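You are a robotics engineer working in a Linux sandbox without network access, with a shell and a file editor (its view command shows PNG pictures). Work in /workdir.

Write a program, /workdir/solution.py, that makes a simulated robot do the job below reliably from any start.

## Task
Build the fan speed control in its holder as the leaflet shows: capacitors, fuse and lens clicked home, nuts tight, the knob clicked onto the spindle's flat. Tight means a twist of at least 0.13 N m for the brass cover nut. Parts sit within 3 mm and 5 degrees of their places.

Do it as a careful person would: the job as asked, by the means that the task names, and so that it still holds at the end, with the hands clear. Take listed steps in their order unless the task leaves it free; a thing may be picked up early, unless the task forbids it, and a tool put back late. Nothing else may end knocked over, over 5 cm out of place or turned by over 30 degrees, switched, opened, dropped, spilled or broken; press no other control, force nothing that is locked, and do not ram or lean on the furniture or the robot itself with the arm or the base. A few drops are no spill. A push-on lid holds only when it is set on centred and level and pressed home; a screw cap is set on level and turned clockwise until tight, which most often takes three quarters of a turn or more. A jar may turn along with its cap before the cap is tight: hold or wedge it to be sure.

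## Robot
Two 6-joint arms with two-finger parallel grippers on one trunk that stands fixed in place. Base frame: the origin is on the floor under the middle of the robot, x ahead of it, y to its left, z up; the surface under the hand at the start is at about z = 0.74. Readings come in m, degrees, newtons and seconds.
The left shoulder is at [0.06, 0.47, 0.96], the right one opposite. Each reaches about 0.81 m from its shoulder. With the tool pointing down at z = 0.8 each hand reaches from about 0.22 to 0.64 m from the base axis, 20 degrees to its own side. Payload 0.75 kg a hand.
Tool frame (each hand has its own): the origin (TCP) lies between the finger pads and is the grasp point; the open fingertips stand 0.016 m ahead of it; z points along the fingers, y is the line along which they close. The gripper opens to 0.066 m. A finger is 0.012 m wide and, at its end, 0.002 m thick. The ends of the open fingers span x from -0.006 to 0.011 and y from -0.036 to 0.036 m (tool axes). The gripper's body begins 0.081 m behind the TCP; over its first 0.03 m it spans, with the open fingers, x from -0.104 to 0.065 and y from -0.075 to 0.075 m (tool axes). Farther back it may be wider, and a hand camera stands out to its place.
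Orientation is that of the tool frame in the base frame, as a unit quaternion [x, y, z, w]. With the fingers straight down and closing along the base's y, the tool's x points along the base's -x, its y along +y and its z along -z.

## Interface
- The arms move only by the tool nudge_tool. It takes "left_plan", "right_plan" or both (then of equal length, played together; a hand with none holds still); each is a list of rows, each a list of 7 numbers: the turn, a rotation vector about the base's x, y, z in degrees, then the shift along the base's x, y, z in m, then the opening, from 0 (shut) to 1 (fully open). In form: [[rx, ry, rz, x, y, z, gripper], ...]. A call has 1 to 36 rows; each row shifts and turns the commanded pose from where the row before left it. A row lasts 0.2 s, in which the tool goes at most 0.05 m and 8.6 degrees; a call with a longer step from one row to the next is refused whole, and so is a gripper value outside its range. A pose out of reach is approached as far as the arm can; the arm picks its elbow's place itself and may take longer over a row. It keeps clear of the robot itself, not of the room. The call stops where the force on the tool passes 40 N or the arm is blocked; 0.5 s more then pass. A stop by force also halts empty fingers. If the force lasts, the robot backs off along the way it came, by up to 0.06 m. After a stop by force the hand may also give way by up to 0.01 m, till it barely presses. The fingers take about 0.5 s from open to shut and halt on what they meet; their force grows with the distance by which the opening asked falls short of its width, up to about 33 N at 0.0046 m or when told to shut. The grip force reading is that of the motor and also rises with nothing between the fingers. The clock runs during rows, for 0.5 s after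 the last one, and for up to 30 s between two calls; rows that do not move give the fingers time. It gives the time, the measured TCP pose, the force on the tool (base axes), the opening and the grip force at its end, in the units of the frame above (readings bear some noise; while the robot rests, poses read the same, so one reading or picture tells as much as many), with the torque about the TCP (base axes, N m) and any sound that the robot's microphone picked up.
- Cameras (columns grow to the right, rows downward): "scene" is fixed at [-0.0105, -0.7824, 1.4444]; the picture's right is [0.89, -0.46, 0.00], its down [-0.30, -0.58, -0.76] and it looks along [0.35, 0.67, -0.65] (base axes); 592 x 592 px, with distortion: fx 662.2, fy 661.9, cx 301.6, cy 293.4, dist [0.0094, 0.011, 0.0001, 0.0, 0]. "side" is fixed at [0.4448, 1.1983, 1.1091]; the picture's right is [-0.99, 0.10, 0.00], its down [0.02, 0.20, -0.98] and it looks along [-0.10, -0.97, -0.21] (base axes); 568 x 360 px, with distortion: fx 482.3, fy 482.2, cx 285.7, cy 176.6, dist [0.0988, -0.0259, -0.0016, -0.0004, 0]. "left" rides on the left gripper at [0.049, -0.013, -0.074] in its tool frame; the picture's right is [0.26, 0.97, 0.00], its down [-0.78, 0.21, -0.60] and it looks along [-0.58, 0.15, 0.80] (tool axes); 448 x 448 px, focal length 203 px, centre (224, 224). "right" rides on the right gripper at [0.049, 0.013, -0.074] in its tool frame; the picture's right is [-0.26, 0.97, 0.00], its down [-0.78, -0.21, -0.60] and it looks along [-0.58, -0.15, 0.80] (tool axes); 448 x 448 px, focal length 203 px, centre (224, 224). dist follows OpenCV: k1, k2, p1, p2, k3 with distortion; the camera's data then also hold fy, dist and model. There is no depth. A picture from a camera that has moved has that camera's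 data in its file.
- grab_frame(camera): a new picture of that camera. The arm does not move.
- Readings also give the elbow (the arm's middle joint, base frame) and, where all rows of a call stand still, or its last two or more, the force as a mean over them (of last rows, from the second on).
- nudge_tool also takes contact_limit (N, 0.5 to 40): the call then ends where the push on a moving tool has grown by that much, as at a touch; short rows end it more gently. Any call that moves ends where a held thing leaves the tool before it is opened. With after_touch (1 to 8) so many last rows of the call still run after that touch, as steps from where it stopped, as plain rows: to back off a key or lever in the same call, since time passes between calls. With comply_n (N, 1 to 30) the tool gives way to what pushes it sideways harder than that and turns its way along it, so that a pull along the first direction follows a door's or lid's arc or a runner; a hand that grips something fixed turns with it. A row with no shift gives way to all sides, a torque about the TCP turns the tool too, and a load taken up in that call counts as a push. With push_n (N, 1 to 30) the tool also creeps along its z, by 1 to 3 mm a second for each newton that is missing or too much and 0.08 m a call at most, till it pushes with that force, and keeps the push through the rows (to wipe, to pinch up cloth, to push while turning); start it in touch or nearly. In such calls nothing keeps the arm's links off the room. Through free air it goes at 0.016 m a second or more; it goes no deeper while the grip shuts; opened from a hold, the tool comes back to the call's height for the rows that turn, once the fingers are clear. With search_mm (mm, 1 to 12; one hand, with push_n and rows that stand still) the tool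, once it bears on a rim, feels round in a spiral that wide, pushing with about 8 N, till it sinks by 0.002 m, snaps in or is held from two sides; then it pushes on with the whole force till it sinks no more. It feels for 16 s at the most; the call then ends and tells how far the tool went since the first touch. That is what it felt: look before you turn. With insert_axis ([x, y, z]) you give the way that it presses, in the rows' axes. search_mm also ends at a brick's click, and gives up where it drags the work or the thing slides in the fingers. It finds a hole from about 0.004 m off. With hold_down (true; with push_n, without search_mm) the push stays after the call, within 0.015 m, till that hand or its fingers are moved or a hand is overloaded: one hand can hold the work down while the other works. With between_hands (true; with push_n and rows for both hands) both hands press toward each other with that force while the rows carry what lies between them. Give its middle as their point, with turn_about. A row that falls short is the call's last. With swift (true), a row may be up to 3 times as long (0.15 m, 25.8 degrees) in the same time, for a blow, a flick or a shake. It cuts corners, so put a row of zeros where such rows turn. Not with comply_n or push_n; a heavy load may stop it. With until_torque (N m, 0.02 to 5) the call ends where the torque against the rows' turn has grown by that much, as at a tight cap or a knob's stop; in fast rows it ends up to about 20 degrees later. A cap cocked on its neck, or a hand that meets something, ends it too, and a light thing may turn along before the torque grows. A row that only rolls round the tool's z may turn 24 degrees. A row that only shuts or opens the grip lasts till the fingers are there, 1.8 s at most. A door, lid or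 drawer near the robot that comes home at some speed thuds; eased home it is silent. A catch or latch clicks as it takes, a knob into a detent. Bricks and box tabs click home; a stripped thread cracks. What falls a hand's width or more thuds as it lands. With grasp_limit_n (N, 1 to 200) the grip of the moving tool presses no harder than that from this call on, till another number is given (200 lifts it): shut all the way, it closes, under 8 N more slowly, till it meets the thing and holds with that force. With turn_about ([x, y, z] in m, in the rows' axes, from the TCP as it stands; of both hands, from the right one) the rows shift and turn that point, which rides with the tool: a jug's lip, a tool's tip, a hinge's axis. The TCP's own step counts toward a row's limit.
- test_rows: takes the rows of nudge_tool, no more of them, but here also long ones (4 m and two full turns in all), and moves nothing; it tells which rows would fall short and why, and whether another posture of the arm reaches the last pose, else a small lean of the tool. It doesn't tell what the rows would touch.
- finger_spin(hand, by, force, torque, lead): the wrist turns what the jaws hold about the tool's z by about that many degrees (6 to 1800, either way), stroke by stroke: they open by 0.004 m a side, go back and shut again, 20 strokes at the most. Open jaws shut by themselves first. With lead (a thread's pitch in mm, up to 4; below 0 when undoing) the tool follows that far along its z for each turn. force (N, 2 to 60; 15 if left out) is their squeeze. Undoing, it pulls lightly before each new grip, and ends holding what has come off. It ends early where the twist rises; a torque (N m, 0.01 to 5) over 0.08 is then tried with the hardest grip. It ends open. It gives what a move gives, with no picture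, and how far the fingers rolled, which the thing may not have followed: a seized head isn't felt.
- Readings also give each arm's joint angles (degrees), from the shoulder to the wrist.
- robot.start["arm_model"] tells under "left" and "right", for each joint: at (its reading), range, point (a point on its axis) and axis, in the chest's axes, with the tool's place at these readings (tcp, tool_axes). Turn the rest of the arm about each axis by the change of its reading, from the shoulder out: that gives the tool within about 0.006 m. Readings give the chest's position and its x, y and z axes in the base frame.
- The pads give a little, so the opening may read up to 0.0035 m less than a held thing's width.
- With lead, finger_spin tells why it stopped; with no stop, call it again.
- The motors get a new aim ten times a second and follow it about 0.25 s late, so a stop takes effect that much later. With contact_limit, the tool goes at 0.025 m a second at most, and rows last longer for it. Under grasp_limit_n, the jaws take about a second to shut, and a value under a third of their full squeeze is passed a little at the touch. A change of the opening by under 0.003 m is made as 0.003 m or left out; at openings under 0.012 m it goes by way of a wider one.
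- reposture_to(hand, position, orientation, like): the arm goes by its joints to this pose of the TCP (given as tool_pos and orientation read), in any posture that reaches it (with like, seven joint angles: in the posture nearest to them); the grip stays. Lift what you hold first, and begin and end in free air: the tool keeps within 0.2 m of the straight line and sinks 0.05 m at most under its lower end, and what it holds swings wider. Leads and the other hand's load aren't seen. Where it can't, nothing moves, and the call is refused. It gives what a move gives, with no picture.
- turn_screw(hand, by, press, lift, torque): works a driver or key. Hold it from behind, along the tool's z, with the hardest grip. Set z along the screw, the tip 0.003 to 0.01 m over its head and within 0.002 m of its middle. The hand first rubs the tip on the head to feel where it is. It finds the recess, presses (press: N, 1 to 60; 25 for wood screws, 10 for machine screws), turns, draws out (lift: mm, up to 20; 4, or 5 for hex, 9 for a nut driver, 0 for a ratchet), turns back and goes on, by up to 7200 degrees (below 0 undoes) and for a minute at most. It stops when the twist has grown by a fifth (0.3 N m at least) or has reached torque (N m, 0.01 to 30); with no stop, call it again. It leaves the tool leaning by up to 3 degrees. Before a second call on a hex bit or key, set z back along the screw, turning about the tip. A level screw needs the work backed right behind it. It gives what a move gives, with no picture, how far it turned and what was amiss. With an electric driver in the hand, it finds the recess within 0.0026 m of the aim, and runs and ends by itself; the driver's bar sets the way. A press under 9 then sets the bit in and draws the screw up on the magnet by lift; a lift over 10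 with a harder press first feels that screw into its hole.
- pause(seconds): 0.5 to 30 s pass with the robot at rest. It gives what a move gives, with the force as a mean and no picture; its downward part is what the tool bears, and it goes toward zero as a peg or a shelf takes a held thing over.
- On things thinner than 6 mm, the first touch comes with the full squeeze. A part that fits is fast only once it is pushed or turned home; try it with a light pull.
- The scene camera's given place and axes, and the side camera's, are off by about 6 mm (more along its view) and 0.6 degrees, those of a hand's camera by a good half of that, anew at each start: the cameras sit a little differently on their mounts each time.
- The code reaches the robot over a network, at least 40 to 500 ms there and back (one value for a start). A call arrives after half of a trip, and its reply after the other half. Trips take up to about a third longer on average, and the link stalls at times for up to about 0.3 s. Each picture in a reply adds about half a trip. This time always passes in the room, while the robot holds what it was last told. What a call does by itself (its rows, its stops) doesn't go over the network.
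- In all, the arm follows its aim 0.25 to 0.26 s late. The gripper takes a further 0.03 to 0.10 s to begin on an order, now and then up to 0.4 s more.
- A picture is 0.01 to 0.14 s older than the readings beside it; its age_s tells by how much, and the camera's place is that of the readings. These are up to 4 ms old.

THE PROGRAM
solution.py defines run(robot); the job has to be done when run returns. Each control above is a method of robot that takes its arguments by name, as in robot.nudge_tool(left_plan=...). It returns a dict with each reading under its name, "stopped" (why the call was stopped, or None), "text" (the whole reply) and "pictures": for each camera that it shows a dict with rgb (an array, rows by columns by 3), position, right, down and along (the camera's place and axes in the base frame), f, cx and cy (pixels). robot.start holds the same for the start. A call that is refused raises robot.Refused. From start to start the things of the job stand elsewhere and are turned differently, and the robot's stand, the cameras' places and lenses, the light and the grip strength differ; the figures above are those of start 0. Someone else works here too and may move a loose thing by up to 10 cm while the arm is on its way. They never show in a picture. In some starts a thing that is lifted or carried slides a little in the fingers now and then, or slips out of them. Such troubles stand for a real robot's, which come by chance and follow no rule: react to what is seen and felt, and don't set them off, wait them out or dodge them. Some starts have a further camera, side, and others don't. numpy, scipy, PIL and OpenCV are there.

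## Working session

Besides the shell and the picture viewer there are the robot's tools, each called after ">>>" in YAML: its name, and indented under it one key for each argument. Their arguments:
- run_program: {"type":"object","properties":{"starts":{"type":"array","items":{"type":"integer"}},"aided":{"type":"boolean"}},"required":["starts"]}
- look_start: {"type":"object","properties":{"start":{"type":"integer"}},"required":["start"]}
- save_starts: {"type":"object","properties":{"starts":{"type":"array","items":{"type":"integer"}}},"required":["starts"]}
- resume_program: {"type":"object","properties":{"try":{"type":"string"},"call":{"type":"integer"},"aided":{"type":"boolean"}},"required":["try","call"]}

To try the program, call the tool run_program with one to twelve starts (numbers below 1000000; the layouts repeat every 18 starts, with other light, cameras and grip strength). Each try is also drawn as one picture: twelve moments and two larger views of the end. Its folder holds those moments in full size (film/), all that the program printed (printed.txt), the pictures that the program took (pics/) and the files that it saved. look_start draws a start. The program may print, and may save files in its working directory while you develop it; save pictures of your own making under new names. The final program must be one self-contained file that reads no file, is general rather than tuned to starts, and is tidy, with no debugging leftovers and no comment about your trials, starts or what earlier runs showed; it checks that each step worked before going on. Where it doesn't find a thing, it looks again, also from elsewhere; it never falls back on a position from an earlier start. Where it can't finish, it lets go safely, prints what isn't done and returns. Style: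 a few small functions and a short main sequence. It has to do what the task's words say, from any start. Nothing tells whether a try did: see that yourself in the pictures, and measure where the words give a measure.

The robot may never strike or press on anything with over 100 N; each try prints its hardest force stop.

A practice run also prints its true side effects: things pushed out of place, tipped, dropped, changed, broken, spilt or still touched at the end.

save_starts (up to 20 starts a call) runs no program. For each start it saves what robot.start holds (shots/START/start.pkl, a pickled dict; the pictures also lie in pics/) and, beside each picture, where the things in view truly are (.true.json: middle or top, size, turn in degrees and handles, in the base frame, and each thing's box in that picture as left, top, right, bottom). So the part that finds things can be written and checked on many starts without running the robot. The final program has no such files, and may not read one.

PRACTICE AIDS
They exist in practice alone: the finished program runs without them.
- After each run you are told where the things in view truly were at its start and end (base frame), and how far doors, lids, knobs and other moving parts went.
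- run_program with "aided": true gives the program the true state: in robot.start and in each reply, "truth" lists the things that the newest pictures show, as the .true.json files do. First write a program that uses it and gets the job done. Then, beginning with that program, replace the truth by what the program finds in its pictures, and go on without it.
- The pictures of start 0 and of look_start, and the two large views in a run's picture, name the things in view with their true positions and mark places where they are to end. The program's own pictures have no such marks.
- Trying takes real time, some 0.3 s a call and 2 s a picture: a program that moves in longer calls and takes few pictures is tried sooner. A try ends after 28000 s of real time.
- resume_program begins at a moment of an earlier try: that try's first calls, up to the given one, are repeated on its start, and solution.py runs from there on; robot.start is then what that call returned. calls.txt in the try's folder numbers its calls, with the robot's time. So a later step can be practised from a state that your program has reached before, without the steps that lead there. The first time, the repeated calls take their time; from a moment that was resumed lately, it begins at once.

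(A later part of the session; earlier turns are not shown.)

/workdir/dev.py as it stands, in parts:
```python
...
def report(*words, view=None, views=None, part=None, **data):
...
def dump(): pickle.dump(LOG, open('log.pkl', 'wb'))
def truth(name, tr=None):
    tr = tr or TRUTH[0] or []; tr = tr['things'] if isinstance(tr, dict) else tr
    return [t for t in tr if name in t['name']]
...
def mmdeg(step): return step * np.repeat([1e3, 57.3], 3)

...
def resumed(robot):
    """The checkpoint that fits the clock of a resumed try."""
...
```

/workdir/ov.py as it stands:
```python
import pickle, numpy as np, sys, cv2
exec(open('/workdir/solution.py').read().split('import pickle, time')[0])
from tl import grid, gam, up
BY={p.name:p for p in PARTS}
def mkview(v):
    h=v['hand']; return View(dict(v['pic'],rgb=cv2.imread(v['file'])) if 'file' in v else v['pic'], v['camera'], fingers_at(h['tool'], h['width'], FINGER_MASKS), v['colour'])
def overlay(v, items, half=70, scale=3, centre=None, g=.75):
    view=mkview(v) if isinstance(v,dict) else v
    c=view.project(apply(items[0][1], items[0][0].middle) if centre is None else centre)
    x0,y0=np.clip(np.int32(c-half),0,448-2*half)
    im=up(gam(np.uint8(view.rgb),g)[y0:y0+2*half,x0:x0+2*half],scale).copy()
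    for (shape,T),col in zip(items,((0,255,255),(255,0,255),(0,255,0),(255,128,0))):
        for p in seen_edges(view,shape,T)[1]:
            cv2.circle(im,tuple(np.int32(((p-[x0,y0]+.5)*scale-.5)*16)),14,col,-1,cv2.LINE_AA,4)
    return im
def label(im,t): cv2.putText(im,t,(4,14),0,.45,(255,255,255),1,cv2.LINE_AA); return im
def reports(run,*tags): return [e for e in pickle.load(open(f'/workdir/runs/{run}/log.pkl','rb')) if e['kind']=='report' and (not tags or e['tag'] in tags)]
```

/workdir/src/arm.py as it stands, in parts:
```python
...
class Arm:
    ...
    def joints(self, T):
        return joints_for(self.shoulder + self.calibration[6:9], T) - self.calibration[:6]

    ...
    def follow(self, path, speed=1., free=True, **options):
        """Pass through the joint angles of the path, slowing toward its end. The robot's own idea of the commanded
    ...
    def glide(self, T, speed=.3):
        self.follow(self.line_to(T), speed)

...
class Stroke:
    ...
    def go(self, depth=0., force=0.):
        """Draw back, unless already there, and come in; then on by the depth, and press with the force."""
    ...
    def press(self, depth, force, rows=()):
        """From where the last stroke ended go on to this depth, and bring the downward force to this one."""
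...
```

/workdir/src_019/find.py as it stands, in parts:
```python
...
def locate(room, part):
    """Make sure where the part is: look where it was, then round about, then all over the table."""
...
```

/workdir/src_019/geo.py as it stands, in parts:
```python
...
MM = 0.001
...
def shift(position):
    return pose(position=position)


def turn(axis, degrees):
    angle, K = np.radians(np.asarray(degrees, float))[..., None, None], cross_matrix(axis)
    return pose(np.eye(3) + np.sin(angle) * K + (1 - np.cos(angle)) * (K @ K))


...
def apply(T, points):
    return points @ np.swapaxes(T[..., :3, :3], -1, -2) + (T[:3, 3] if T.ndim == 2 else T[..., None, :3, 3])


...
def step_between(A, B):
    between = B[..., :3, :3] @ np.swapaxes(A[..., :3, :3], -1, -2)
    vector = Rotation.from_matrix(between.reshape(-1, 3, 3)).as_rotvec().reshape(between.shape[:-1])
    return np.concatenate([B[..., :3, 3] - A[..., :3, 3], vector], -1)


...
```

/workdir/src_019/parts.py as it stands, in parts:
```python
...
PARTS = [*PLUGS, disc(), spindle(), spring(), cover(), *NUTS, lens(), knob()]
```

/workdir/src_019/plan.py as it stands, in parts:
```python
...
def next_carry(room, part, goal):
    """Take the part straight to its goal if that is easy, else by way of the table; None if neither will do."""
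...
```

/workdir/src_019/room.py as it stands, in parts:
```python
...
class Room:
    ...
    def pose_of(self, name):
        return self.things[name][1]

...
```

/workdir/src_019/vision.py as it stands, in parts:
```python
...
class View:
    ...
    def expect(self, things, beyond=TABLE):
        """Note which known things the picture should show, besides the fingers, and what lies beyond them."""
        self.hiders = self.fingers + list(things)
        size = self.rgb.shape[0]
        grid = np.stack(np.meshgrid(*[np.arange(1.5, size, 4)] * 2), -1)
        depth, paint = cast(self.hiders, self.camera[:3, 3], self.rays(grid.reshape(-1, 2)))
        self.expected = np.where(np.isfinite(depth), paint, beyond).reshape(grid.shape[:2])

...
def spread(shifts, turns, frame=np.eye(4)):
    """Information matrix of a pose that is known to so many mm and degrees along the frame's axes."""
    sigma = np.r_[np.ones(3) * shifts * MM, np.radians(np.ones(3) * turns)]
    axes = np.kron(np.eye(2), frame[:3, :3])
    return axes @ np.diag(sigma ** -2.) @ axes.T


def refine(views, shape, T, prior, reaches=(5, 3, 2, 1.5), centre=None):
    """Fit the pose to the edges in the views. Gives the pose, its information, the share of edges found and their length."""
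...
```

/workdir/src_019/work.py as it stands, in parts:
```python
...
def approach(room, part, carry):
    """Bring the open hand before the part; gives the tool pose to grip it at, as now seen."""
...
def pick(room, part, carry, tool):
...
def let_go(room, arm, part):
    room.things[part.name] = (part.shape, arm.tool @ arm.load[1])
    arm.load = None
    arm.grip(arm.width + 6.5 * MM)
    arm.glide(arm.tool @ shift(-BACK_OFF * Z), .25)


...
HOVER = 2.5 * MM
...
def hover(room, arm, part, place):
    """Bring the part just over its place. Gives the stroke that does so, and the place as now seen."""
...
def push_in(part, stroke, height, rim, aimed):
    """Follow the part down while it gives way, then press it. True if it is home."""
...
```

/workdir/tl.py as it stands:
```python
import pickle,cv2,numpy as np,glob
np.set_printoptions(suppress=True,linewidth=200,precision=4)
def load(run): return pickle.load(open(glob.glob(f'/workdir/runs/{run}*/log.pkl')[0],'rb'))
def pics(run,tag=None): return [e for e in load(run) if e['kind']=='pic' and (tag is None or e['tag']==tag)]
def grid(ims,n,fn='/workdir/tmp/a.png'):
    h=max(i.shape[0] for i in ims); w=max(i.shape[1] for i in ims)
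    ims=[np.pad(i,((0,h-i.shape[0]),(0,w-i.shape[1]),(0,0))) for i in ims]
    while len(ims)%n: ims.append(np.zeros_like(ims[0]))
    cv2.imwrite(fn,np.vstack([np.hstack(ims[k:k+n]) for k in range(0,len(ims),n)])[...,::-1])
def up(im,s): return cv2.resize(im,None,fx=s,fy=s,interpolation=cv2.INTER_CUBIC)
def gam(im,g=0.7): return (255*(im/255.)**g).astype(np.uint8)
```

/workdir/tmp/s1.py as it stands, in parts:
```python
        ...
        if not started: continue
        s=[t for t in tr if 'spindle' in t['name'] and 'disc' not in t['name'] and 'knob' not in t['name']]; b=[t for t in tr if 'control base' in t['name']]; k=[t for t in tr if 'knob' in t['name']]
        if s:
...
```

```bash
cd /workdir; ls runs/019_start2 | grep -v -E "^(v[0-9]|ck)"; ls runs/019_start2/film | head -30; for s in 1 2 5 6 11 14 17; do echo == $s; awk '/carry knob/{f=1} f' runs/019_start$s/printed.txt | grep -v -E "stroke|assembly" | cut -c1-130 | sed 's/  */ /g' | grep -E "peck|press|SOUND|lowered" | tr '\n' ';' | cut -c1-900; echo; done
```

```text
calls.txt
film
film.png
log.pkl
pics
printed.txt
solution.py
00_0s.png
01_98s.png
02_170s.png
03_393s.png
04_779s.png
05_1077s.png
06_1471s.png
07_1816s.png
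08_2484s.png
09_3388s.png
10_3758s.png
11_4192s.png
== 1
 3759 peck [0. 0.] [-1.44 -1.1 5.2 -0.52 0.22 -0.29] [-5.5 -7.1 2.5]; 3761 lowered 7.5 3.93 [-2.3 -2.9 2.9]; 3763 lowered 10.0 3.87 [-1. -2. 4.9]; 3765 lowered 12.5 3.78 [-6.6 -7.3 6.7]; 3767 lowered 15.0 4.05 [-4. -4.2 7.5]; 3769 press 8 3.25 [-4.4 -3.5 12.5]; 3771 SOUND ['heard: snap']; 3771 press 15 2.42 [-2.9 -3.6 19.5];

== 2
 4169 peck [0. 0.] [-1.38 -1.78 7.28 -0.38 -0.03 0.03] [-5.9 -6.7 4.2]; 4171 lowered 7.5 7.2 [-5.2 -6. 4.7]; 4173 lowered 10.0 7.22 [-3. -3.3 5.5]; 4175 press 8 6.51 [-1.3 -0.3 14. ]; 4177 SOUND ['heard: snap']; 4177 press 15 5.62 [-2.8 -3.9 17.9];

== 5
 3109 peck [0. 0.] [-1.25 -0.21 6.07 0.32 0.38 0.09] [-8. -2.8 1.1]; 3112 lowered 7.5 5.95 [-3.9 -2.9 2.3]; 3114 lowered 10.0 5.29 [-1.3 0.2 5. ]; 3116 lowered 12.5 5.2 [-5.1 -3.7 6.8]; 3118 press 8 5.1 [ 2.5 -0.3 11.7]; 3120 SOUND ['heard: snap']; 3120 press 15 3.94 [-5.3 -2.2 18.5];

== 6
 2753 peck [0. 0.] [-1.45 -0.95 7.32 -0.01 0.08 -0.04] [1.1 0.3 2.8]; 2755 lowered 7.5 4.74 [-2. -4.2 2.7]; 2757 lowered 10.0 4.54 [ 0.6 -0.5 4.3]; 2759 lowered 12.5 4.09 [-1.6 -3.8 6.5]; 2761 lowered 15.0 3.82 [-1.8 -2. 6.6]; 2763 press 8 3.62 [ 0.6 0.2 13.1]; 2765 SOUND ['heard: snap']; 2765 press 15 2.57 [ 2.4 1. 18.5];

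== 11
 3789 peck [0. 0.] [-1.65 -1.23 6.06 -0.21 0.6 -0.3 ] [-10.5 -10.2 -0.4]; 3791 lowered 7.5 5.97 [-4.2 -4.5 1.9]; 3793 lowered 10.0 4.26 [-0.8 -1.8 1.2]; 3795 lowered 12.5 3.47 [0.7 0.6 3.5]; 3797 lowered 15.0 3.19 [8.3 7.3 7.7]; 3799 press 8 3.09 [-7.7 -7. 10.1]; 3802 SOUND ['heard: snap']; 3802 press 15 2.21 [ 0. 0. 17.7];

== 14
 3987 peck [0. 0.] [-1.41 -1.17 5.78 -0.2 0.05 0.09] [ 0.9 -0.7 2.5]; 3990 lowered 7.5 4.59 [ 0.8 -0.3 3.4]; 3992 lowered 10.0 3.91 [-0.9 -1.6 4.5]; 3994 lowered 12.5 3.95 [-0.9 -0.9 6.5]; 3996 lowered 15.0 3.88 [-0.5 -1.5 7.9]; 3998 press 8 3.4 [ 0.2 -0.3 13.4]; 4001 SOUND ['heard: snap']; 4001 press 15 2.3 [-2.9 -3.8 18.4];

== 17
 3170 peck [0. 0.] [-2.47 -0.36 6.56 -0.2 0.26 0.3 ] [-6.1 -3.5 1.6]; 3172 lowered 7.5 4.09 [-4.8 -1.9 1.2]; 3174 lowered 10.0 4.08 [-5.2 -3.3 3.5]; 3176 lowered 12.5 3.46 [7.9 2.4 6.7]; 3178 lowered 15.0 3.46 [1.5 0.6 6.7]; 3180 press 8 3.16 [-3.9 -2.6 11.5]; 3183 SOUND ['heard: snap']; 3183 press 15 2.04 [-5.2 -3.6 17.2];
```

View /workdir/runs/019_start2/film.png

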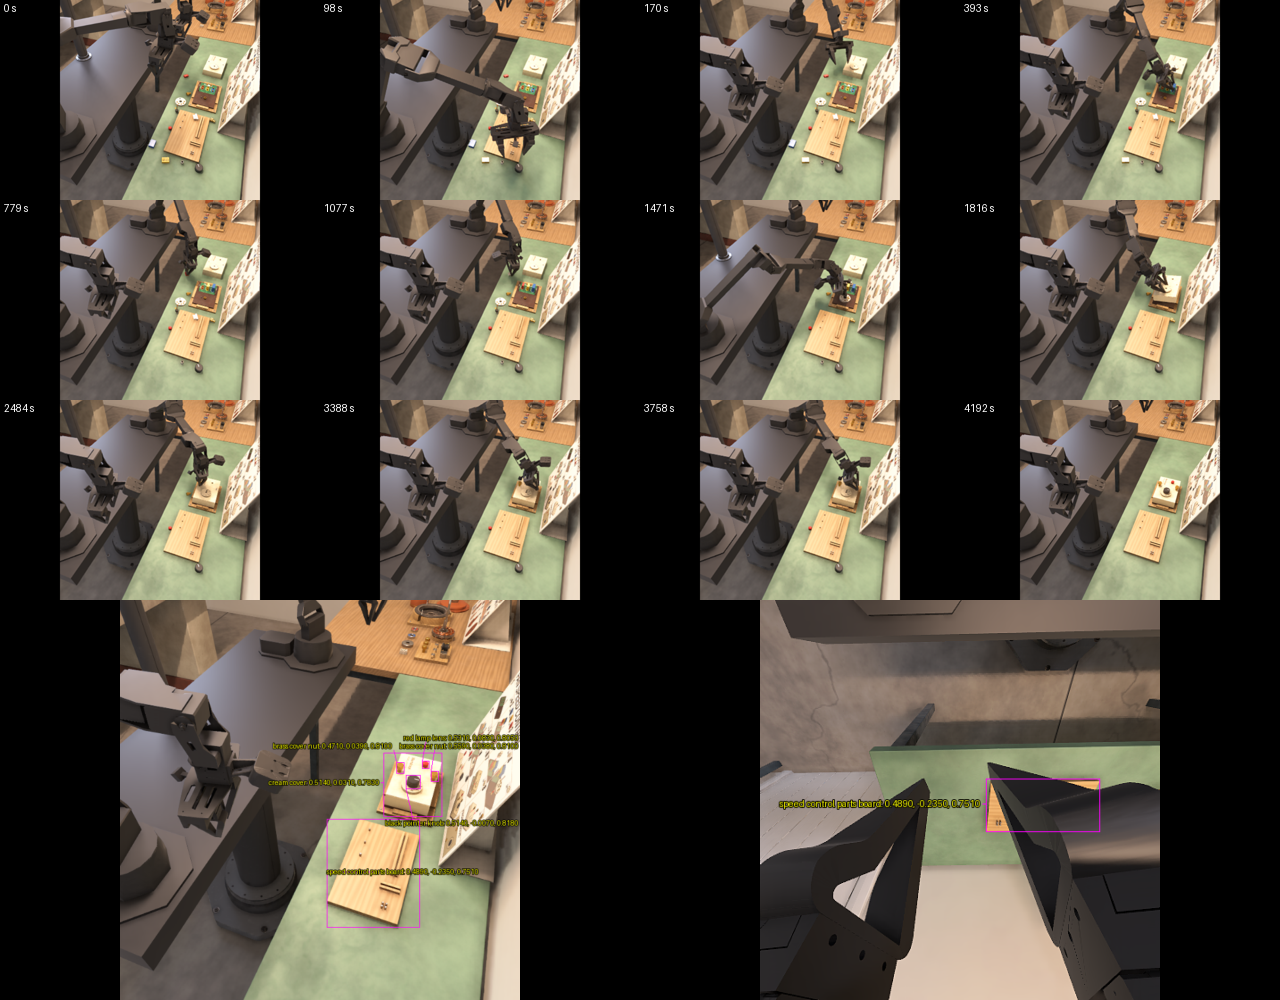

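```bash
cd /workdir; cat > tmp/s2.py <<'E'
from ov import *
import glob,os
for s in (1,2,5,6,11,14,17):
    R=reports('019_start%d'%s)[-7:]
    for e in R:
        v=e['views'][0] if 'views' in e else e
        tr=v.get('truth')
        if not tr or e['tag']=='assembly': continue
        tr=tr['things'] if isinstance(tr,dict) else tr
        print(s,int(e['t']),e['tag'],[(t['name'][:12],t['centre'],t['yaw']) for t in tr if ('spindle' in t['name'] or 'knob' in t['name'])], (np.degrees(np.arctan2(e['T'][1,0],e['T'][0,0])).round(1), apply(e['T'],BY['knob'].shape.middle).round(4)) if 'T' in e else '', e['things']['base'][:3,3].round(4), [t['centre'] for t in tr if 'control base' in t['name']])
print([t for t in tr if 'spindle' in t['name'] or 'knob' in t['name']])
E
./py tmp/s2.py
```

```text
1 3715 inspect [('wiper spindl', [0.572, -0.007, 0.791], -90.0), ('black pointe', [0.428, -0.191, 0.749], -136.0)] (np.float64(-46.3), array([ 0.4273, -0.1902,  0.7482])) [0.5636 0.0311 0.7595] [[0.565, 0.03, 0.779]]
1 3723 approach [('wiper spindl', [0.572, -0.007, 0.791], -90.0), ('black pointe', [0.428, -0.191, 0.749], -136.0)] (np.float64(-46.7), array([ 0.4277, -0.1896,  0.7487])) [0.5636 0.0311 0.7595] [[0.565, 0.03, 0.779]]
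1 3737 load [('wiper spindl', [0.572, -0.007, 0.791], -90.0), ('black pointe', [0.428, -0.193, 0.785], -136.0)] (np.float64(-47.0), array([ 0.4281, -0.192 ,  0.7847])) [0.5636 0.0311 0.7595] [[0.565, 0.03, 0.779]]
1 3743 load [('wiper spindl', [0.572, -0.007, 0.791], -90.0), ('black pointe', [0.566, -0.008, 0.853], -88.0)] (np.float64(0.8), array([ 0.5653, -0.0063,  0.8531])) [0.5636 0.0311 0.7595] [[0.565, 0.03, 0.779]]
1 3754 load [('wiper spindl', [0.572, -0.007, 0.791], -90.0), ('black pointe', [0.566, -0.006, 0.835], -89.0)] (np.float64(0.3), array([ 0.5654, -0.0043,  0.8342])) [0.5636 0.0311 0.7595] [[0.565, 0.03, 0.779]]
2 4104 inspect [('wiper spindl', [0.522, -0.007, 0.791], -83.0), ('black pointe', [0.571, -0.377, 0.749], 36.0)] (np.float64(128.0), array([ 0.5682, -0.3689,  0.7502])) [0.5063 0.0369 0.7595] [[0.515, 0.03, 0.779]]
2 4111 approach [('wiper spindl', [0.522, -0.007, 0.791], -83.0), ('black pointe', [0.571, -0.377, 0.749], 36.0)] (np.float64(127.9), array([ 0.5677, -0.3692,  0.7498])) [0.5063 0.0369 0.7595] [[0.515, 0.03, 0.779]]
2 4133 load [('wiper spindl', [0.522, -0.007, 0.791], -83.0), ('black pointe', [0.572, -0.375, 0.785], 36.0)] (np.float64(127.6), array([ 0.5685, -0.3673,  0.7856])) [0.5063 0.0369 0.7595] [[0.515, 0.03, 0.779]]
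2 4151 load [('wiper spindl', [0.522, -0.007, 0.791], -83.0), ('black pointe', [0.514, -0.006, 0.849], -94.0)] (np.float64(-0.0), array([0.5059, 0.001 , 0.8516])) [0.5063 0.0369 0.7595] [[0.515, 0.03, 0.779]]
2 4163 load [('wiper spindl', [0.522, -0.006, 0.791], -83.0), ('black pointe', [0.514, -0.007, 0.828], -94.0)] (np.float64(-0.1), array([ 0.5056, -0.0003,  0.8309])) [0.5063 0.0369 0.7595] [[0.515, 0.03, 0.779]]
5 3046 inspect [('wiper spindl', [0.472, -0.108, 0.791], -92.0), ('black pointe', [0.524, -0.248, 0.757], 129.0)] (np.float64(-130.1), array([ 0.5297, -0.266 ,  0.7548])) [ 0.4754 -0.0869  0.7595] [[0.465, -0.07, 0.779]]
5 3058 approach [('wiper spindl', [0.472, -0.108, 0.791], -92.0), ('black pointe', [0.524, -0.248, 0.757], 129.0)] (np.float64(-131.4), array([ 0.5304, -0.2658,  0.7566])) [ 0.4754 -0.0869  0.7595] [[0.465, -0.07, 0.779]]
5 3077 load [('wiper spindl', [0.472, -0.108, 0.791], -92.0), ('black pointe', [0.525, -0.247, 0.793], 129.0)] (np.float64(-131.3), array([ 0.5319, -0.2653,  0.7926])) [ 0.4754 -0.0869  0.7595] [[0.465, -0.07, 0.779]]
5 3092 load [('wiper spindl', [0.472, -0.108, 0.791], -92.0), ('black pointe', [0.465, -0.106, 0.852], -87.0)] (np.float64(-1.3), array([ 0.4756, -0.1226,  0.8554])) [ 0.4754 -0.0869  0.7595] [[0.465, -0.07, 0.779]]
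5 3103 load [('wiper spindl', [0.472, -0.108, 0.791], -92.0), ('black pointe', [0.465, -0.107, 0.83], -88.0)] (np.float64(-2.3), array([ 0.4748, -0.1244,  0.8315])) [ 0.4754 -0.0869  0.7595] [[0.465, -0.07, 0.779]]
6 2709 inspect [('wiper spindl', [0.472, -0.108, 0.791], -90.0), ('black pointe', [0.332, -0.329, 0.749], -161.0)] (np.float64(-69.6), array([ 0.3365, -0.3208,  0.75  ])) [ 0.4636 -0.0595  0.7595] [[0.464, -0.071, 0.779]]
6 2716 approach [('wiper spindl', [0.472, -0.108, 0.791], -90.0), ('black pointe', [0.332, -0.329, 0.749], -161.0)] (np.float64(-69.9), array([ 0.3366, -0.3211,  0.7494])) [ 0.4636 -0.0595  0.7595] [[0.464, -0.071, 0.779]]
6 2734 load [('wiper spindl', [0.472, -0.108, 0.791], -90.0), ('black pointe', [0.333, -0.33, 0.785], -161.0)] (np.float64(-70.1), array([ 0.3373, -0.3217,  0.7851])) [ 0.4636 -0.0595  0.7595] [[0.464, -0.071, 0.779]]
6 2740 load [('wiper spindl', [0.472, -0.108, 0.791], -90.0), ('black pointe', [0.464, -0.107, 0.855], -90.0)] (np.float64(1.5), array([ 0.4637, -0.0959,  0.8541])) [ 0.4636 -0.0595  0.7595] [[0.464, -0.071, 0.779]]
6 2747 load [('wiper spindl', [0.472, -0.108, 0.791], -90.0), ('black pointe', [0.464, -0.11, 0.831], -91.0)] (np.float64(0.6), array([ 0.464 , -0.099 ,  0.8311])) [ 0.4636 -0.0595  0.7595] [[0.464, -0.071, 0.779]]
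11 3734 inspect [('wiper spindl', [0.522, -0.058, 0.791], -87.0), ('black pointe', [0.411, -0.439, 0.756], 5.0)] (np.float64(101.6), array([ 0.4109, -0.4397,  0.7554])) [ 0.5146 -0.0211  0.7595] [[0.515, -0.02, 0.779]]
11 3744 approach [('wiper spindl', [0.522, -0.058, 0.791], -87.0), ('black pointe', [0.411, -0.439, 0.756], 5.0)] (np.float64(100.5), array([ 0.4103, -0.4395,  0.7555])) [ 0.5146 -0.0211  0.7595] []
11 3756 load [('wiper spindl', [0.522, -0.058, 0.791], -87.0), ('black pointe', [0.409, -0.439, 0.79], 5.0)] (np.float64(100.6), array([ 0.4088, -0.4392,  0.7896])) [ 0.5146 -0.0211  0.7595] [[0.515, -0.02, 0.779]]
11 3772 load [('wiper spindl', [0.522, -0.058, 0.791], -87.0), ('black pointe', [0.513, -0.06, 0.849], -90.0)] (np.float64(0.3), array([ 0.5124, -0.0602,  0.8486])) [ 0.5146 -0.0211  0.7595] [[0.515, -0.02, 0.779]]
11 3783 load [('wiper spindl', [0.522, -0.058, 0.791], -87.0), ('black pointe', [0.515, -0.059, 0.833], -91.0)] (np.float64(-0.5), array([ 0.515 , -0.0598,  0.8325])) [ 0.5146 -0.0211  0.7595] [[0.515, -0.02, 0.779]]
14 3923 inspect [('wiper spindl', [0.521, -0.108, 0.791], -84.0), ('black pointe', [0.384, -0.107, 0.749], 8.0)] (np.float64(97.9), array([ 0.3949, -0.1194,  0.7484])) [ 0.526  -0.0855  0.7595] [[0.514, -0.071, 0.779]]
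14 3936 approach [('wiper spindl', [0.521, -0.108, 0.791], -84.0), ('black pointe', [0.384, -0.107, 0.749], 8.0)] (np.float64(97.6), array([ 0.3944, -0.1193,  0.7487])) [ 0.526  -0.0855  0.7595] [[0.514, -0.071, 0.779]]
14 3955 load [('wiper spindl', [0.521, -0.108, 0.791], -84.0), ('black pointe', [0.382, -0.108, 0.784], 9.0)] (np.float64(98.1), array([ 0.3926, -0.1202,  0.7838])) [ 0.526  -0.0855  0.7595] [[0.514, -0.071, 0.779]]
14 3973 load [('wiper spindl', [0.521, -0.108, 0.791], -84.0), ('black pointe', [0.515, -0.11, 0.853], -90.0)] (np.float64(-1.1), array([ 0.5249, -0.1249,  0.8527])) [ 0.526  -0.0855  0.7595] [[0.514, -0.071, 0.779]]
14 3981 load [('wiper spindl', [0.521, -0.108, 0.791], -84.0), ('black pointe', [0.515, -0.11, 0.83], -91.0)] (np.float64(-1.9), array([ 0.5251, -0.1249,  0.83  ])) [ 0.526  -0.0855  0.7595] [[0.514, -0.071, 0.779]]
17 3121 inspect [('wiper spindl', [0.572, -0.109, 0.791], -95.0), ('black pointe', [0.435, -0.286, 0.749], -45.0)] (np.float64(42.3), array([ 0.4343, -0.2998,  0.7494])) [ 0.5694 -0.0876  0.7595] [[0.565, -0.07, 0.779]]
17 3133 approach [('wiper spindl', [0.572, -0.109, 0.791], -95.0), ('black pointe', [0.435, -0.286, 0.749], -45.0)] (np.float64(44.3), array([ 0.434 , -0.3004,  0.7487])) [ 0.5694 -0.0876  0.7595] [[0.565, -0.07, 0.779]]
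17 3148 load [('wiper spindl', [0.572, -0.109, 0.791], -95.0), ('black pointe', [0.434, -0.286, 0.786], -44.0)] (np.float64(45.1), array([ 0.4331, -0.3011,  0.7858])) [ 0.5694 -0.0876  0.7595] [[0.565, -0.07, 0.779]]
17 3153 load [('wiper spindl', [0.572, -0.109, 0.791], -95.0), ('black pointe', [0.569, -0.107, 0.855], -90.0)] (np.float64(-1.0), array([ 0.5722, -0.1256,  0.8546])) [ 0.5694 -0.0876  0.7595] [[0.565, -0.07, 0.779]]
17 3164 load [('wiper spindl', [0.572, -0.109, 0.791], -95.0), ('black pointe', [0.565, -0.109, 0.831], -91.0)] (np.float64(-1.5), array([ 0.5681, -0.1269,  0.8302])) [ 0.5694 -0.0876  0.7595] [[0.565, -0.07, 0.779]]
[{'name': 'wiper spindle', 'centre': [0.572, -0.109, 0.791], 'size': [0.016, 0.03, 0.059], 'yaw': -95.0, 'tilt': 0, 'foot_top_z': [0.761, 0.82]}, {'name': 'black pointer knob', 'centre': [0.565, -0.109, 0.831], 'size': [0.032, 0.032, 0.018], 'yaw': -91.0, 'tilt': 1, 'foot_top_z': [0.822, 0.84]}]
```

```bash
cd /workdir; cat x_nut.py | head -30; ls runs/019_start2/pics | head -5; cat > x_knob.py <<'E'

def tell(room, arm, tag):
    out = []
    for cam in (arm.side, 'side', 'scene'):
        try: arm.robot.grab_frame(camera=cam)
        except Exception: continue
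        out.append((cam, [(t['name'][:5], t['centre'], t['yaw']) for t in truth('spindle') + truth('knob')]))
    report('TELL', tag, out)
def swing(arm, foot, angle):
    start = arm.tool
    arm.follow(arm.joints(shift(foot) @ turn(Z, np.linspace(0, angle, 6)[1:]) @ shift(-foot) @ start), .4, free=False)
def run(robot):
    room, tag = resumed(robot)
    try:
        room.fitted.add('far nut'); part = PARTS[-1]
        locate(room, part)
        carry = next_carry(room, part, room.pose_of('base') @ part.place); arm = carry.arm
        pick(room, part, carry, approach(room, part, carry))
        yaw = 0
        for on, to in ((0, 15), (0, 0), (0, -15), (0, None)):
            stroke, home = hover(room, arm, part, part.place @ turn(Z, on))
            tell(room, arm, 'hover')
            stroke.go(HOVER + 2.5 * MM, 2.5); stroke.press(10 * MM, 2.5)
            off = lambda: mmdeg(step_between(home, arm.tool @ arm.load[1]))
            report('partly', off()); tell(room, arm, 'partly')
            if to is None: break
            swing(arm, home[:3, 3], to); report('swung', off()); tell(room, arm, 'swung')
            arm.glide(shift(30 * MM * Z) @ arm.tool, .2); tell(room, arm, 'lifted')
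        push_in(part, stroke, lambda: (arm.tool @ arm.load[1])[2, 3] - home[2, 3], part.entry, True)
        report('pushed', arm.clicked, off()); tell(room, arm, 'pushed')
        swing(arm, home[:3, 3], 20); report('swung', off()); tell(room, arm, 'swung')
        let_go(room, arm, part); tell(room, arm, 'free')
    except Exception: traceback.print_exc(file=__import__('sys').stdout)
    dump()
E
./mk dev.py x_knob.py
```

```text
def nutyaw(arm, part, foot):
    arm.robot.grab_frame(camera=arm.side); return truth_of(part, shift(foot))[1]
def pull(arm, foot, degrees, rows, preload=0):
    start = arm.tool
    q = arm.joints(shift(foot - preload * MM * Z) @ turn(Z, np.linspace(0, degrees, rows + 1)[1:]) @ shift(-foot) @ start)
    d = q[-1] - arm.q; arm.ways = np.where(np.abs(d) > .04, np.sign(d), arm.ways)
    arm.command(q + arm.lead(q, arm.ways))
    return arm.torque[2] + np.cross(arm.tool[:3, 3] - foot, arm.force)[2]
def run(robot):
    room, tag = resumed(robot)
    try:
        part = NUTS[0]; arm = room.arms[1]
        foot = room.pose_of(part.name)[:3, 3]
        at_ = lambda depth, h=-25, x=3.4: hand_pose(foot + 18 * MM * Z, h, 20) @ shift(depth * MM * Z - np.array([x, 0, 15.5]) * MM)
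        room.take_turn(arm); arm.opening = NUT_OPENING
        room.travel(arm, arm.joints(at_(4) @ shift(-BACK_OFF * Z)))
        foot = see_nut(room, arm, part); print(arm.joints(at_(4)), arm.joints(at_(14)))
        for grip, depth, pre, rows in ((0, 4, 0, 3), (1, 4, 3, 3), (1, 4, 0, 3), (1, 8, 0, 3), (1, 8, 0, 3), (1, 12, 0, 3), (1, 12, 0, 3), (1, 15, 0, 3), (1, 15, 0, 2), (0, 15, 0, 3), (1, 1, 0, 3)):
            T = at_(depth)
            Stroke(arm, T, FINGERTIP).reach(T, (1.3, 1.3, 1.5), 4)
            if grip: arm.grip(0)
            gf = REPLY[0][arm.side + '_grasp_force']; w = arm.width * 1e3; c = apply(inverse(arm.tool), foot + 18 * MM * Z) * 1e3
            ms = [pull(arm, foot, -16, rows, pre * (k == 0)) for k in range(3)]
            print('PULL', grip, 'depth', depth, 'pre', pre, 'gf', gf, 'w %.1f' % w, c, np.array(ms), arm.force, apply(inverse(arm.tool), foot + 18 * MM * Z) * 1e3, 'yaw', nutyaw(arm, part, foot), flush=True)
            arm.grip(NUT_OPENING); arm.follow(arm.joints(np.array([at_(depth, h) for h in (-60, -45, -35, -25)])))
    except Exception: traceback.print_exc(file=__import__('sys').stdout)
    dump(); print(' ' * 2500)
000_left.json
000_left.png
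000_right.json
000_right.png
000_scene.json
2075 solution.py
```

>>> resume_program:
  try: "019_start2"
  call: 1028
  aided: true

```text
start 2: the program ran to its end; ended at 3020 s after 119 calls; force stops 0; side effects: none; picture: runs/025_start2/film.png
truly, at the start (base frame, m): white contact disc middle [0.401, -0.059, 0.744], turned -154.0 degrees; wiper spindle middle [0.398, -0.123, 0.769], turned 37.0 degrees; pressure spring middle [0.503, -0.377, 0.748], turned 73.0 degrees; cream cover middle [0.516, 0.289, 0.763], turned -93.0 degrees; red film capacitor middle [0.374, 0.15, 0.745], turned -137.0 degrees; yellow film capacitor middle [0.436, -0.388, 0.746], turned 21.0 degrees; blue film capacitor middle [0.356, -0.34, 0.747], turned 91.0 degrees; porcelain fuse carrier middle [0.5, -0.14, 0.758], turned -153.0 degrees; brass cover nut middle [0.425, 0.01, 0.749], turned 41.0 degrees; brass cover nut middle [0.58, -0.123, 0.749], turned -22.0 degrees; red lamp lens middle [0.404, -0.236, 0.747], turned -100.0 degrees; black pointer knob middle [0.571, -0.377, 0.749], turned 36.0 degrees; speed control base middle [0.515, 0.03, 0.779], turned -90.0 degrees; speed control parts board middle [0.49, -0.235, 0.751], turned -90.0 degrees; speed control leaflet middle [0.671, 0.03, 0.887], turned -90.0 degrees
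truly, at the end (base frame, m): wiper spindle middle [0.522, -0.006, 0.791], turned -76.0 degrees; cream cover middle [0.514, 0.031, 0.783], turned -90.0 degrees; brass cover nut middle [0.559, 0.038, 0.815], turned -100.0 degrees; brass cover nut middle [0.471, 0.038, 0.81], turned 170.0 degrees; red lamp lens middle [0.404, -0.236, 0.747], turned -100.0 degrees; black pointer knob middle [0.515, -0.008, 0.818], turned -75.0 degrees; speed control base middle [0.515, 0.03, 0.779], turned -90.0 degrees; speed control leaflet middle [0.675, 0.03, 0.887], turned -89.0 degrees; speed control parts board middle [0.489, -0.235, 0.751], turned -90.0 degrees
.522, -0.008, 0.791], -96.0), ('black', [0.513, -0.009, 0.845], -108.0)]), ('side', [('wiper', [0.522, -0.008, 0.791], -96.0), ('black', [0.513, -0.009, 0.845], -108.0)]), ('scene', [('wiper', [0.522, -0.008, 0.791], -96.0), ('black', [0.513, -0.009, 0.845], -108.0)])]
 2980 load knob 0 [0.56 0.59 0.64] [-0.  0.  0. -0.  0.  0.]
 2980 assembly 0.81 [-0.27  0.71  0.03 -0.02  0.01 -0.36]
 2985 stroke [-2.11  0.79 -5.39 -0.33  0.29  0.92]
 2989 stroke [ 2.4  -0.58  1.81  0.04 -0.19 -0.6 ]
 2992 stroke [ 0.98 -1.36 -0.89 -0.19 -0.02 -0.1 ]
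 2992 load knob 0 [0.58 0.62 0.62] [-0.  0.  0. -0.  0.  0.]
 2992 assembly 0.75 [-0.15  0.74  0.01 -0.03  0.01 -0.33]
 2992 TELL hover [('right', [('wiper', [0.522, -0.008, 0.791], -96.0), ('black', [0.513, -0.006, 0.832], -92.0)]), ('side', [('wiper', [0.522, -0.008, 0.791], -96.0), ('black', [0.513, -0.007, 0.832], -92.0)]), ('scene', [('wiper', [0.522, -0.008, 0.791], -96.0), ('black', [0.513, -0.007, 0.832], -92.0)])]
 3001 partly [ 0.9   0.05  5.28 -0.51 -0.57 -0.13]
 3001 TELL partly [('right', [('wiper', [0.522, -0.009, 0.791], -96.0), ('black', [0.515, -0.008, 0.819], -94.0)]), ('side', [('wiper', [0.522, -0.009, 0.791], -96.0), ('black', [0.515, -0.008, 0.819], -94.0)]), ('scene', [('wiper', [0.522, -0.009, 0.791], -96.0), ('black', [0.515, -0.008, 0.819], -94.0)])]
 3004 lowered 12.5 5.3 [-6.7 -9.1  6.3]
 3006 press 8 5.21 [-4.7 -6.9 10.5]
 3008 SOUND ['heard: snap']
 3008 press 15 3.91 [-4.5 -6.6 16.3]
 3010 pushed True [ 0.91 -0.19  4.16 -0.5  -0.56 -0.48]
 3010 TELL pushed [('right', [('wiper', [0.522, -0.008, 0.791], -96.0), ('black', [0.514, -0.008, 0.818], -95.0)]), ('side', [('wiper', [0.522, -0.008, 0.791], -96.0), ('black', [0.514, -0.008, 0.818], -95.0)]), ('scene', [('wiper', [0.522, -0.008, 0.791], -96.0), ('black', [0.515, -0.008, 0.818], -95.0)])]
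 3014 swung [ 0.79 -0.09  4.7  -0.05 -0.6  19.  ]
 3014 TELL swung [('right', [('wiper', [0.522, -0.006, 0.791], -76.0), ('black', [0.515, -0.008, 0.819], -75.0)]), ('side', [('wiper', [0.522, -0.006, 0.791], -76.0), ('black', [0.515, -0.008, 0.819], -75.0)]), ('scene', [('wiper', [0.522, -0.006, 0.791], -76.0), ('black', [0.515, -0.008, 0.819], -75.0)])]
 3019 TELL free [('right', [('wiper', [0.522, -0.006, 0.791], -76.0), ('black', [0.515, -0.008, 0.818], -75.0)]), ('side', [('wiper', [0.522, -0.006, 0.791], -76.0), ('black', [0.515, -0.008, 0.818], -75.0)]), ('scene', [('wiper', [0.522, -0.006, 0.791], -76.0), ('black', [0.515, -0.008, 0.818], -75.0)])]
```

```bash
cd /workdir; grep -E "TELL|swung|partly|pushed" runs/025_start2/printed.txt | cut -c1-125
```

```text
 2903 TELL hover [('right', [('wiper', [0.522, -0.007, 0.791], -86.0), ('black', [0.514, -0.01, 0.83], -92.0)]), ('side', [('
 2912 partly [0.23 0.01 3.95 0.24 0.03 0.05]
 2912 TELL partly [('right', [('wiper', [0.522, -0.007, 0.791], -86.0), ('black', [0.514, -0.008, 0.82], -92.0)]), ('side', [
 2916 swung [-0.03  0.84  5.18  0.9  -0.23 14.37]
 2916 TELL swung [('right', [('wiper', [0.521, -0.007, 0.791], -86.0), ('black', [0.514, -0.007, 0.821], -78.0)]), ('side', [
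 2919 TELL lifted [('right', [('wiper', [0.522, -0.007, 0.791], -86.0), ('black', [0.515, -0.007, 0.854], -78.0)]), ('side', 
 2933 TELL hover [('right', [('wiper', [0.522, -0.007, 0.791], -86.0), ('black', [0.515, -0.007, 0.836], -92.0)]), ('side', [
 2942 partly [-0.94 -0.52  4.04 -0.3  -0.27 -0.04]
 2942 TELL partly [('right', [('wiper', [0.521, -0.007, 0.791], -86.0), ('black', [0.513, -0.008, 0.82], -92.0)]), ('side', [
 2945 swung [-0.31 -0.45  3.79 -0.19 -1.03 -0.33]
 2945 TELL swung [('right', [('wiper', [0.521, -0.007, 0.791], -86.0), ('black', [0.513, -0.008, 0.82], -93.0)]), ('side', [(
 2948 TELL lifted [('right', [('wiper', [0.521, -0.007, 0.791], -86.0), ('black', [0.513, -0.009, 0.855], -93.0)]), ('side', 
 2962 TELL hover [('right', [('wiper', [0.521, -0.007, 0.791], -86.0), ('black', [0.513, -0.005, 0.833], -92.0)]), ('side', [
 2971 partly [-0.36 -0.43  2.57 -0.45 -0.6   0.15]
 2971 TELL partly [('right', [('wiper', [0.521, -0.007, 0.791], -86.0), ('black', [0.514, -0.007, 0.819], -92.0)]), ('side', 
 2974 swung [ -0.25  -1.71   3.19  -0.41  -1.05 -15.56]
 2974 TELL swung [('right', [('wiper', [0.522, -0.009, 0.791], -96.0), ('black', [0.514, -0.009, 0.82], -108.0)]), ('side', [
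 2977 TELL lifted [('right', [('wiper', [0.522, -0.008, 0.791], -96.0), ('black', [0.513, -0.009, 0.845], -108.0)]), ('side',
 2992 TELL hover [('right', [('wiper', [0.522, -0.008, 0.791], -96.0), ('black', [0.513, -0.006, 0.832], -92.0)]), ('side', [
 3001 partly [ 0.9   0.05  5.28 -0.51 -0.57 -0.13]
 3001 TELL partly [('right', [('wiper', [0.522, -0.009, 0.791], -96.0), ('black', [0.515, -0.008, 0.819], -94.0)]), ('side', 
 3010 pushed True [ 0.91 -0.19  4.16 -0.5  -0.56 -0.48]
 3010 TELL pushed [('right', [('wiper', [0.522, -0.008, 0.791], -96.0), ('black', [0.514, -0.008, 0.818], -95.0)]), ('side', 
 3014 swung [ 0.79 -0.09  4.7  -0.05 -0.6  19.  ]
 3014 TELL swung [('right', [('wiper', [0.522, -0.006, 0.791], -76.0), ('black', [0.515, -0.008, 0.819], -75.0)]), ('side', [
 3019 TELL free [('right', [('wiper', [0.522, -0.006, 0.791], -76.0), ('black', [0.515, -0.008, 0.818], -75.0)]), ('side', [(
```

```bash
cd /workdir; cat > tmp/k1.py <<'E'
from ov import *
np.set_printoptions(suppress=True,linewidth=200,precision=1)
p=BY['knob']; ims=[]
yaw=lambda T:np.degrees(np.arctan2(T[1,0],T[0,0]))
for run in ['019_start%d'%s for s in (1,2,5,6,11,14,17)]+['025_start2']:
    R=reports(run,'load','assembly')
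    for e,a in zip(R,R[1:]):
        if e['tag']=='load' and e['part']=='knob' and a['tag']=='assembly' and a['t']==e['t']:
            tr=e['views'][0]['truth']; tr=tr['things'] if isinstance(tr,dict) else tr
            k=[t for t in tr if 'knob' in t['name']][0]; c=[t for t in tr if 'cream' in t['name']][0]
            v=mkview(e['views'][0]); v.expect([(BY['cover'].shape,a['T'])])
            f=refine([v],p.shape,e['T'],spread((.6,.6,.3),(.3,.3,8)),(4,3,2,1.5))
            print(run,int(e['t']),'true',k['yaw']-c['yaw'],'kept %.1f'%(yaw(e['T'])-yaw(a['T'])),'fit %.1f'%(yaw(f.pose)-yaw(a['T'])),'%.2f'%f.share, 'cover yaw %.1f'%yaw(a['T']), c['yaw'])
            last=label(overlay(v,[(p.shape,f.pose)],half=50,scale=3),run)
    ims.append(last)
grid(ims,4)
E
./py tmp/k1.py
```

```text
019_start1 3743 true 2.0 kept 0.4 fit 1.2 0.71 cover yaw 0.4 -90.0
019_start1 3754 true 1.0 kept -0.1 fit 0.9 0.73 cover yaw 0.3 -90.0
019_start2 4151 true -3.0 kept -0.1 fit -2.8 0.57 cover yaw 0.0 -91.0
019_start2 4163 true -3.0 kept -0.2 fit -2.8 0.68 cover yaw 0.1 -91.0
019_start5 3092 true 4.0 kept 0.7 fit 3.3 0.40 cover yaw -2.0 -91.0
019_start5 3103 true 3.0 kept -0.4 fit 3.6 0.38 cover yaw -1.9 -91.0
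019_start6 2740 true 1.0 kept 0.8 fit 0.3 0.80 cover yaw 0.7 -91.0
019_start6 2747 true 0.0 kept -0.1 fit -0.5 0.79 cover yaw 0.7 -91.0
019_start11 3772 true 0.0 kept 0.7 fit -0.4 0.74 cover yaw -0.3 -90.0
019_start11 3783 true -1.0 kept -0.2 fit -1.3 0.67 cover yaw -0.3 -90.0
019_start14 3973 true 0.0 kept 0.7 fit -0.7 0.68 cover yaw -1.7 -90.0
019_start14 3981 true -1.0 kept -0.2 fit -2.3 0.64 cover yaw -1.7 -90.0
019_start17 3153 true 0.0 kept 0.2 fit -0.4 0.74 cover yaw -1.2 -90.0
019_start17 3164 true -1.0 kept -0.2 fit -0.7 0.76 cover yaw -1.3 -90.0
025_start2 2891 true -2.0 kept -0.0 fit -1.9 0.65 cover yaw 0.3 -90.0
025_start2 2903 true -2.0 kept -0.3 fit -2.0 0.65 cover yaw 0.3 -90.0
025_start2 2921 true -3.0 kept -0.4 fit -2.3 0.68 cover yaw 0.3 -90.0
025_start2 2933 true -2.0 kept -0.2 fit -2.1 0.63 cover yaw 0.3 -90.0
025_start2 2950 true -2.0 kept -0.0 fit -1.8 0.66 cover yaw 0.3 -90.0
025_start2 2961 true -2.0 kept 0.1 fit -2.0 0.66 cover yaw 0.3 -90.0
025_start2 2980 true -3.0 kept -0.5 fit -2.6 0.70 cover yaw 0.3 -90.0
025_start2 2991 true -2.0 kept 0.1 fit -2.2 0.63 cover yaw 0.3 -90.0
```

View /workdir/tmp/a.png

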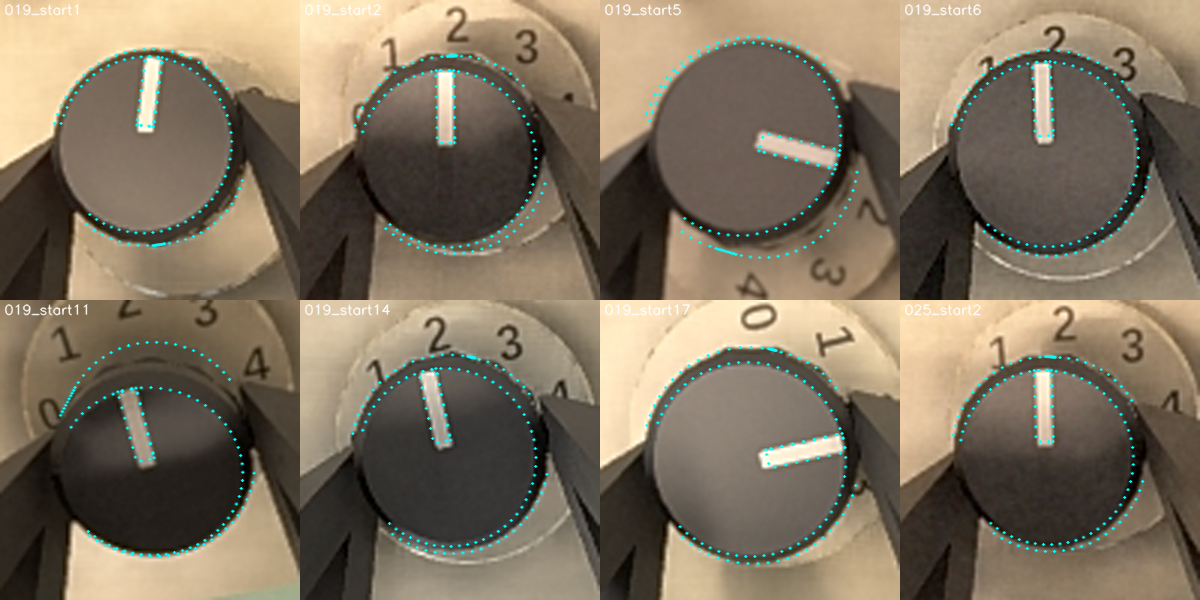

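```bash
cd /workdir; for r in 021 022 023 024; do echo == $r; grep -v -E "stroke|assembly|resumed|^ *$" runs/${r}_start2/printed.txt | cut -c1-175 | sed 's/  */ /g' | tail -n 24 | head -24; done | cut -c1-150 | tail -75
```

```text
TRIAL near nut X 0.2 v 0.6 pre 3 gf 25.6 turned -44/45 dt 5.9 m0 0.02 [0.2 0.15 0.13 0.11] [ 5.3 -7.6 -1.2] [5.63 0.5 9. ] 
 3157 nut 0.64 -0.78 ([0.471, 0.039, 0.81], 168.0, 0)
 3168 STOPPED stopped in row 3 (left hand): the torque grew by the amount asked; the commanded pose is now the measured one
TRIAL near nut X 0.07 v 0.2 pre 3 gf 26.1 turned -0/45 dt 1.2 m0 -0.04 [-0.18 -0.07 -0.12 -0.14] [-8.2 10.4 -2.6] [ 3.95 0.2 12.72] e: stopped in row 
 3174 nut 0.63 -1.21 ([0.471, 0.039, 0.81], 169.0, 0)
 3188 STOPPED stopped in row 3 (left hand): the torque grew by the amount asked; the commanded pose is now the measured one
TRIAL near nut X 0.1 v 0.2 pre 3 gf 24.5 turned -0/45 dt 1.2 m0 -0.08 [-0.13 -0.08 -0.11 -0.05] [-9.1 9.8 -2.7] [ 5.05 0.47 12.46] e: stopped in row 3
 3194 nut 0.66 -0.84 ([0.471, 0.039, 0.81], 168.0, 0)
 3208 STOPPED stopped in row 3 (left hand): the torque grew by the amount asked; the commanded pose is now the measured one
TRIAL near nut X 0.13 v 0.2 pre 3 gf 25.0 turned -1/45 dt 1.3 m0 -0.08 [-0.14 -0.09 -0.14 -0.12] [-9.2 11.3 -2.7] [ 4.82 0.26 14.46] e: stopped in row
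spin 1.1814003830028337 left [-45.51 64.08 28.06 -1.84 88.41 2.68]
Traceback (most recent call last):
 File "solution.py", line 2084, in run
 room.travel(arm, arm.joints(T @ shift(-BACK_OFF * Z)))
 ~~~~~~~~~~~^^^^^^^^^^^^^^^^^^^^^^^^^^^^^^^^^^^^^^^^^^^
 File "solution.py", line 936, in travel
 raise Setback(f'no free way for the {arm.side} arm')
<run_path>.Setback: no free way for the left arm
== 022
[-45.65 64.51 27.06 -1.84 89. -2.46] [-45.65 64.53 23.58 -1.84 92.45 -2.46]
Traceback (most recent call last):
 File "solution.py", line 2064, in run
 room.travel(arm, arm.joints(hand_pose(foot + 18 * MM * Z, -45, 15) @ shift(-55 * MM * Z)))
 ~~~~~~~~~~~^^^^^^^^^^^^^^^^^^^^^^^^^^^^^^^^^^^^^^^^^^^^^^^^^^^^^^^^^^^^^^^^^^^^^^^^^^^^^^^
 File "solution.py", line 937, in travel
 arm.follow(path, 1. if arm.load is None else .45 if arm.load_swings else .7)
 ~~~~~~~~~~^^^^^^^^^^^^^^^^^^^^^^^^^^^^^^^^^^^^^^^^^^^^^^^^^^^^^^^^^^^^^^^^^^
 File "solution.py", line 727, in follow
 self.command([*aims, aims[-1]], **options)
 ~~~~~~~~~~~~^^^^^^^^^^^^^^^^^^^^^^^^^^^^^^
 File "solution.py", line 1991, in _cm
 _command(self, aims, **o); LOG[-1].update(aim=self.aim, sent=True, load=self.load is not None)
 ~~~~~~~~^^^^^^^^^^^^^^^^^
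 File "solution.py", line 709, in command
 raise Setback(f'the {self.side} arm met with trouble: {self.trouble}')
<run_path>.Setback: the left arm met with trouble: left hand out of reach, approached as far as the arm can
== 023
UNDO [-0.34 -0.16] [0.73 0.41] 156.0
REDO [0.16] [-1.04] 154.0
REDO [0.24] [-1.08] 154.0
REDO [0.24] [-0.93] 153.0
REDO [0.15] [-0.38] 153.0
REDO [0.2] [-0.93] 153.0
REDO [0.22] [-0.99] 153.0
REDO [0.1] [-0.42] 154.0
REDO [0.02] [-0.46] 155.0
 new key stopped in row 1 (left hand) the held thing left the tool; the commanded pose is now the measured one
 2990 STOPPED stopped in row 1 (left hand): the held thing left the tool; the commanded pose is now the measured one
Traceback (most recent call last):
 File "solution.py", line 2083, in run
 print('REDO', *more(arm, *abrupt(arm, foot, -7, 1), 0), nutyaw(arm, part, foot), flush=True)
 ~~~~~~^^^^^^^^^^^^^^^^^^
 File "solution.py", line 2050, in abrupt
 arm.command(q + arm.lead(q, arm.ways))
 ~~~~~~~~~~~^^^^^^^^^^^^^^^^^^^^^^^^^^^
 File "solution.py", line 1991, in _cm
 _command(self, aims, **o); LOG[-1].update(aim=self.aim, sent=True, load=self.load is not None)
 ~~~~~~~~^^^^^^^^^^^^^^^^^
 File "solution.py", line 709, in command
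 raise Setback(f'the {self.side} arm met with trouble: {self.trouble}')
<run_path>.Setback: the left arm met with trouble: stopped in row 1 (left hand): the held thing left the tool; the commanded pose is now the measured 
== 024
 2835 nut 0.63 -0.39 ([0.471, 0.039, 0.81], 170.0, 0)
[-48.2 45.19 67.14 8.47 50.23 -30.46] [-48.05 46.67 66.23 8.5 49.64 -30.42]
PULL 0 depth 4 pre 0 gf 0.0 w 27.8 [ 4.64 -0.39 11.75] [0.03 0.06 0.06] [-8.3 6.4 1.2] [ 3.45 -0.52 8.7 ] yaw 170.0
PULL 1 depth 4 pre 3 gf 25.0 w 16.3 [ 4.64 0.78 11.63] [0.18 0.19 0.16] [-8.1 6.6 0.2] [ 3.82 -0.16 11.65] yaw 169.0
PULL 1 depth 4 pre 0 gf 25.5 w 16.3 [ 3.79 0.32 11.16] [0.22 0.21 0.21] [-7.7 6.3 1.6] [ 3.49 -0.09 11.38] yaw 169.0
PULL 1 depth 8 pre 0 gf 25.0 w 16.3 [5.07 0.37 9.23] [0.2 0.18 0.21] [-8.3 6.5 -0.2] [ 2.84 -0.22 10.16] yaw 168.0
PULL 1 depth 8 pre 0 gf 25.5 w 16.3 [3.34 0.05 6.69] [0.19 0.16 0.27] [-7.8 6.2 1.7] [ 3.57 -0.09 6.72] yaw 168.0
PULL 1 depth 12 pre 0 gf 25.4 w 16.3 [2.32 0.21 2.7 ] [0.22 0.16 0.23] [-7.6 5.5 1.9] [ 3.83 -0.31 2.17] yaw 167.0
PULL 1 depth 12 pre 0 gf 24.8 w 16.3 [ 2.61 -0.14 1.12] [0.27 0.15 0.17] [-8.5 6.6 2. ] [ 3.17 -0.19 -0.21] yaw 139.0
PULL 1 depth 15 pre 0 gf 25.4 w 14.8 [ 3.02 -0.33 -0.53] [0.19 0.2 0.27] [-9.3 5.6 2. ] [ 2.62 -0.33 -0.45] yaw 95.0
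PULL 1 depth 15 pre 0 gf 25.1 w 15.2 [ 2.35 0.05 -0.3 ] [0.22 0.28 0.31] [-8.1 4.9 1. ] [ 1.9 -0.2 -0.34] yaw 54.0
PULL 0 depth 15 pre 0 gf 0.0 w 28.1 [ 3.66 -1.09 1.32] [0.01 0.08 0.13] [-6.6 6.2 0.8] [ 2.51 -4.5 0.31] yaw 57.0
PULL 1 depth 1 pre 0 gf 24.7 w 16.6 [ 2.32 0.3 13.14] [0.19 0.21 0.22] [-8.9 6.2 0.9] [ 5.59 -0.16 11.59] yaw 63.0
```

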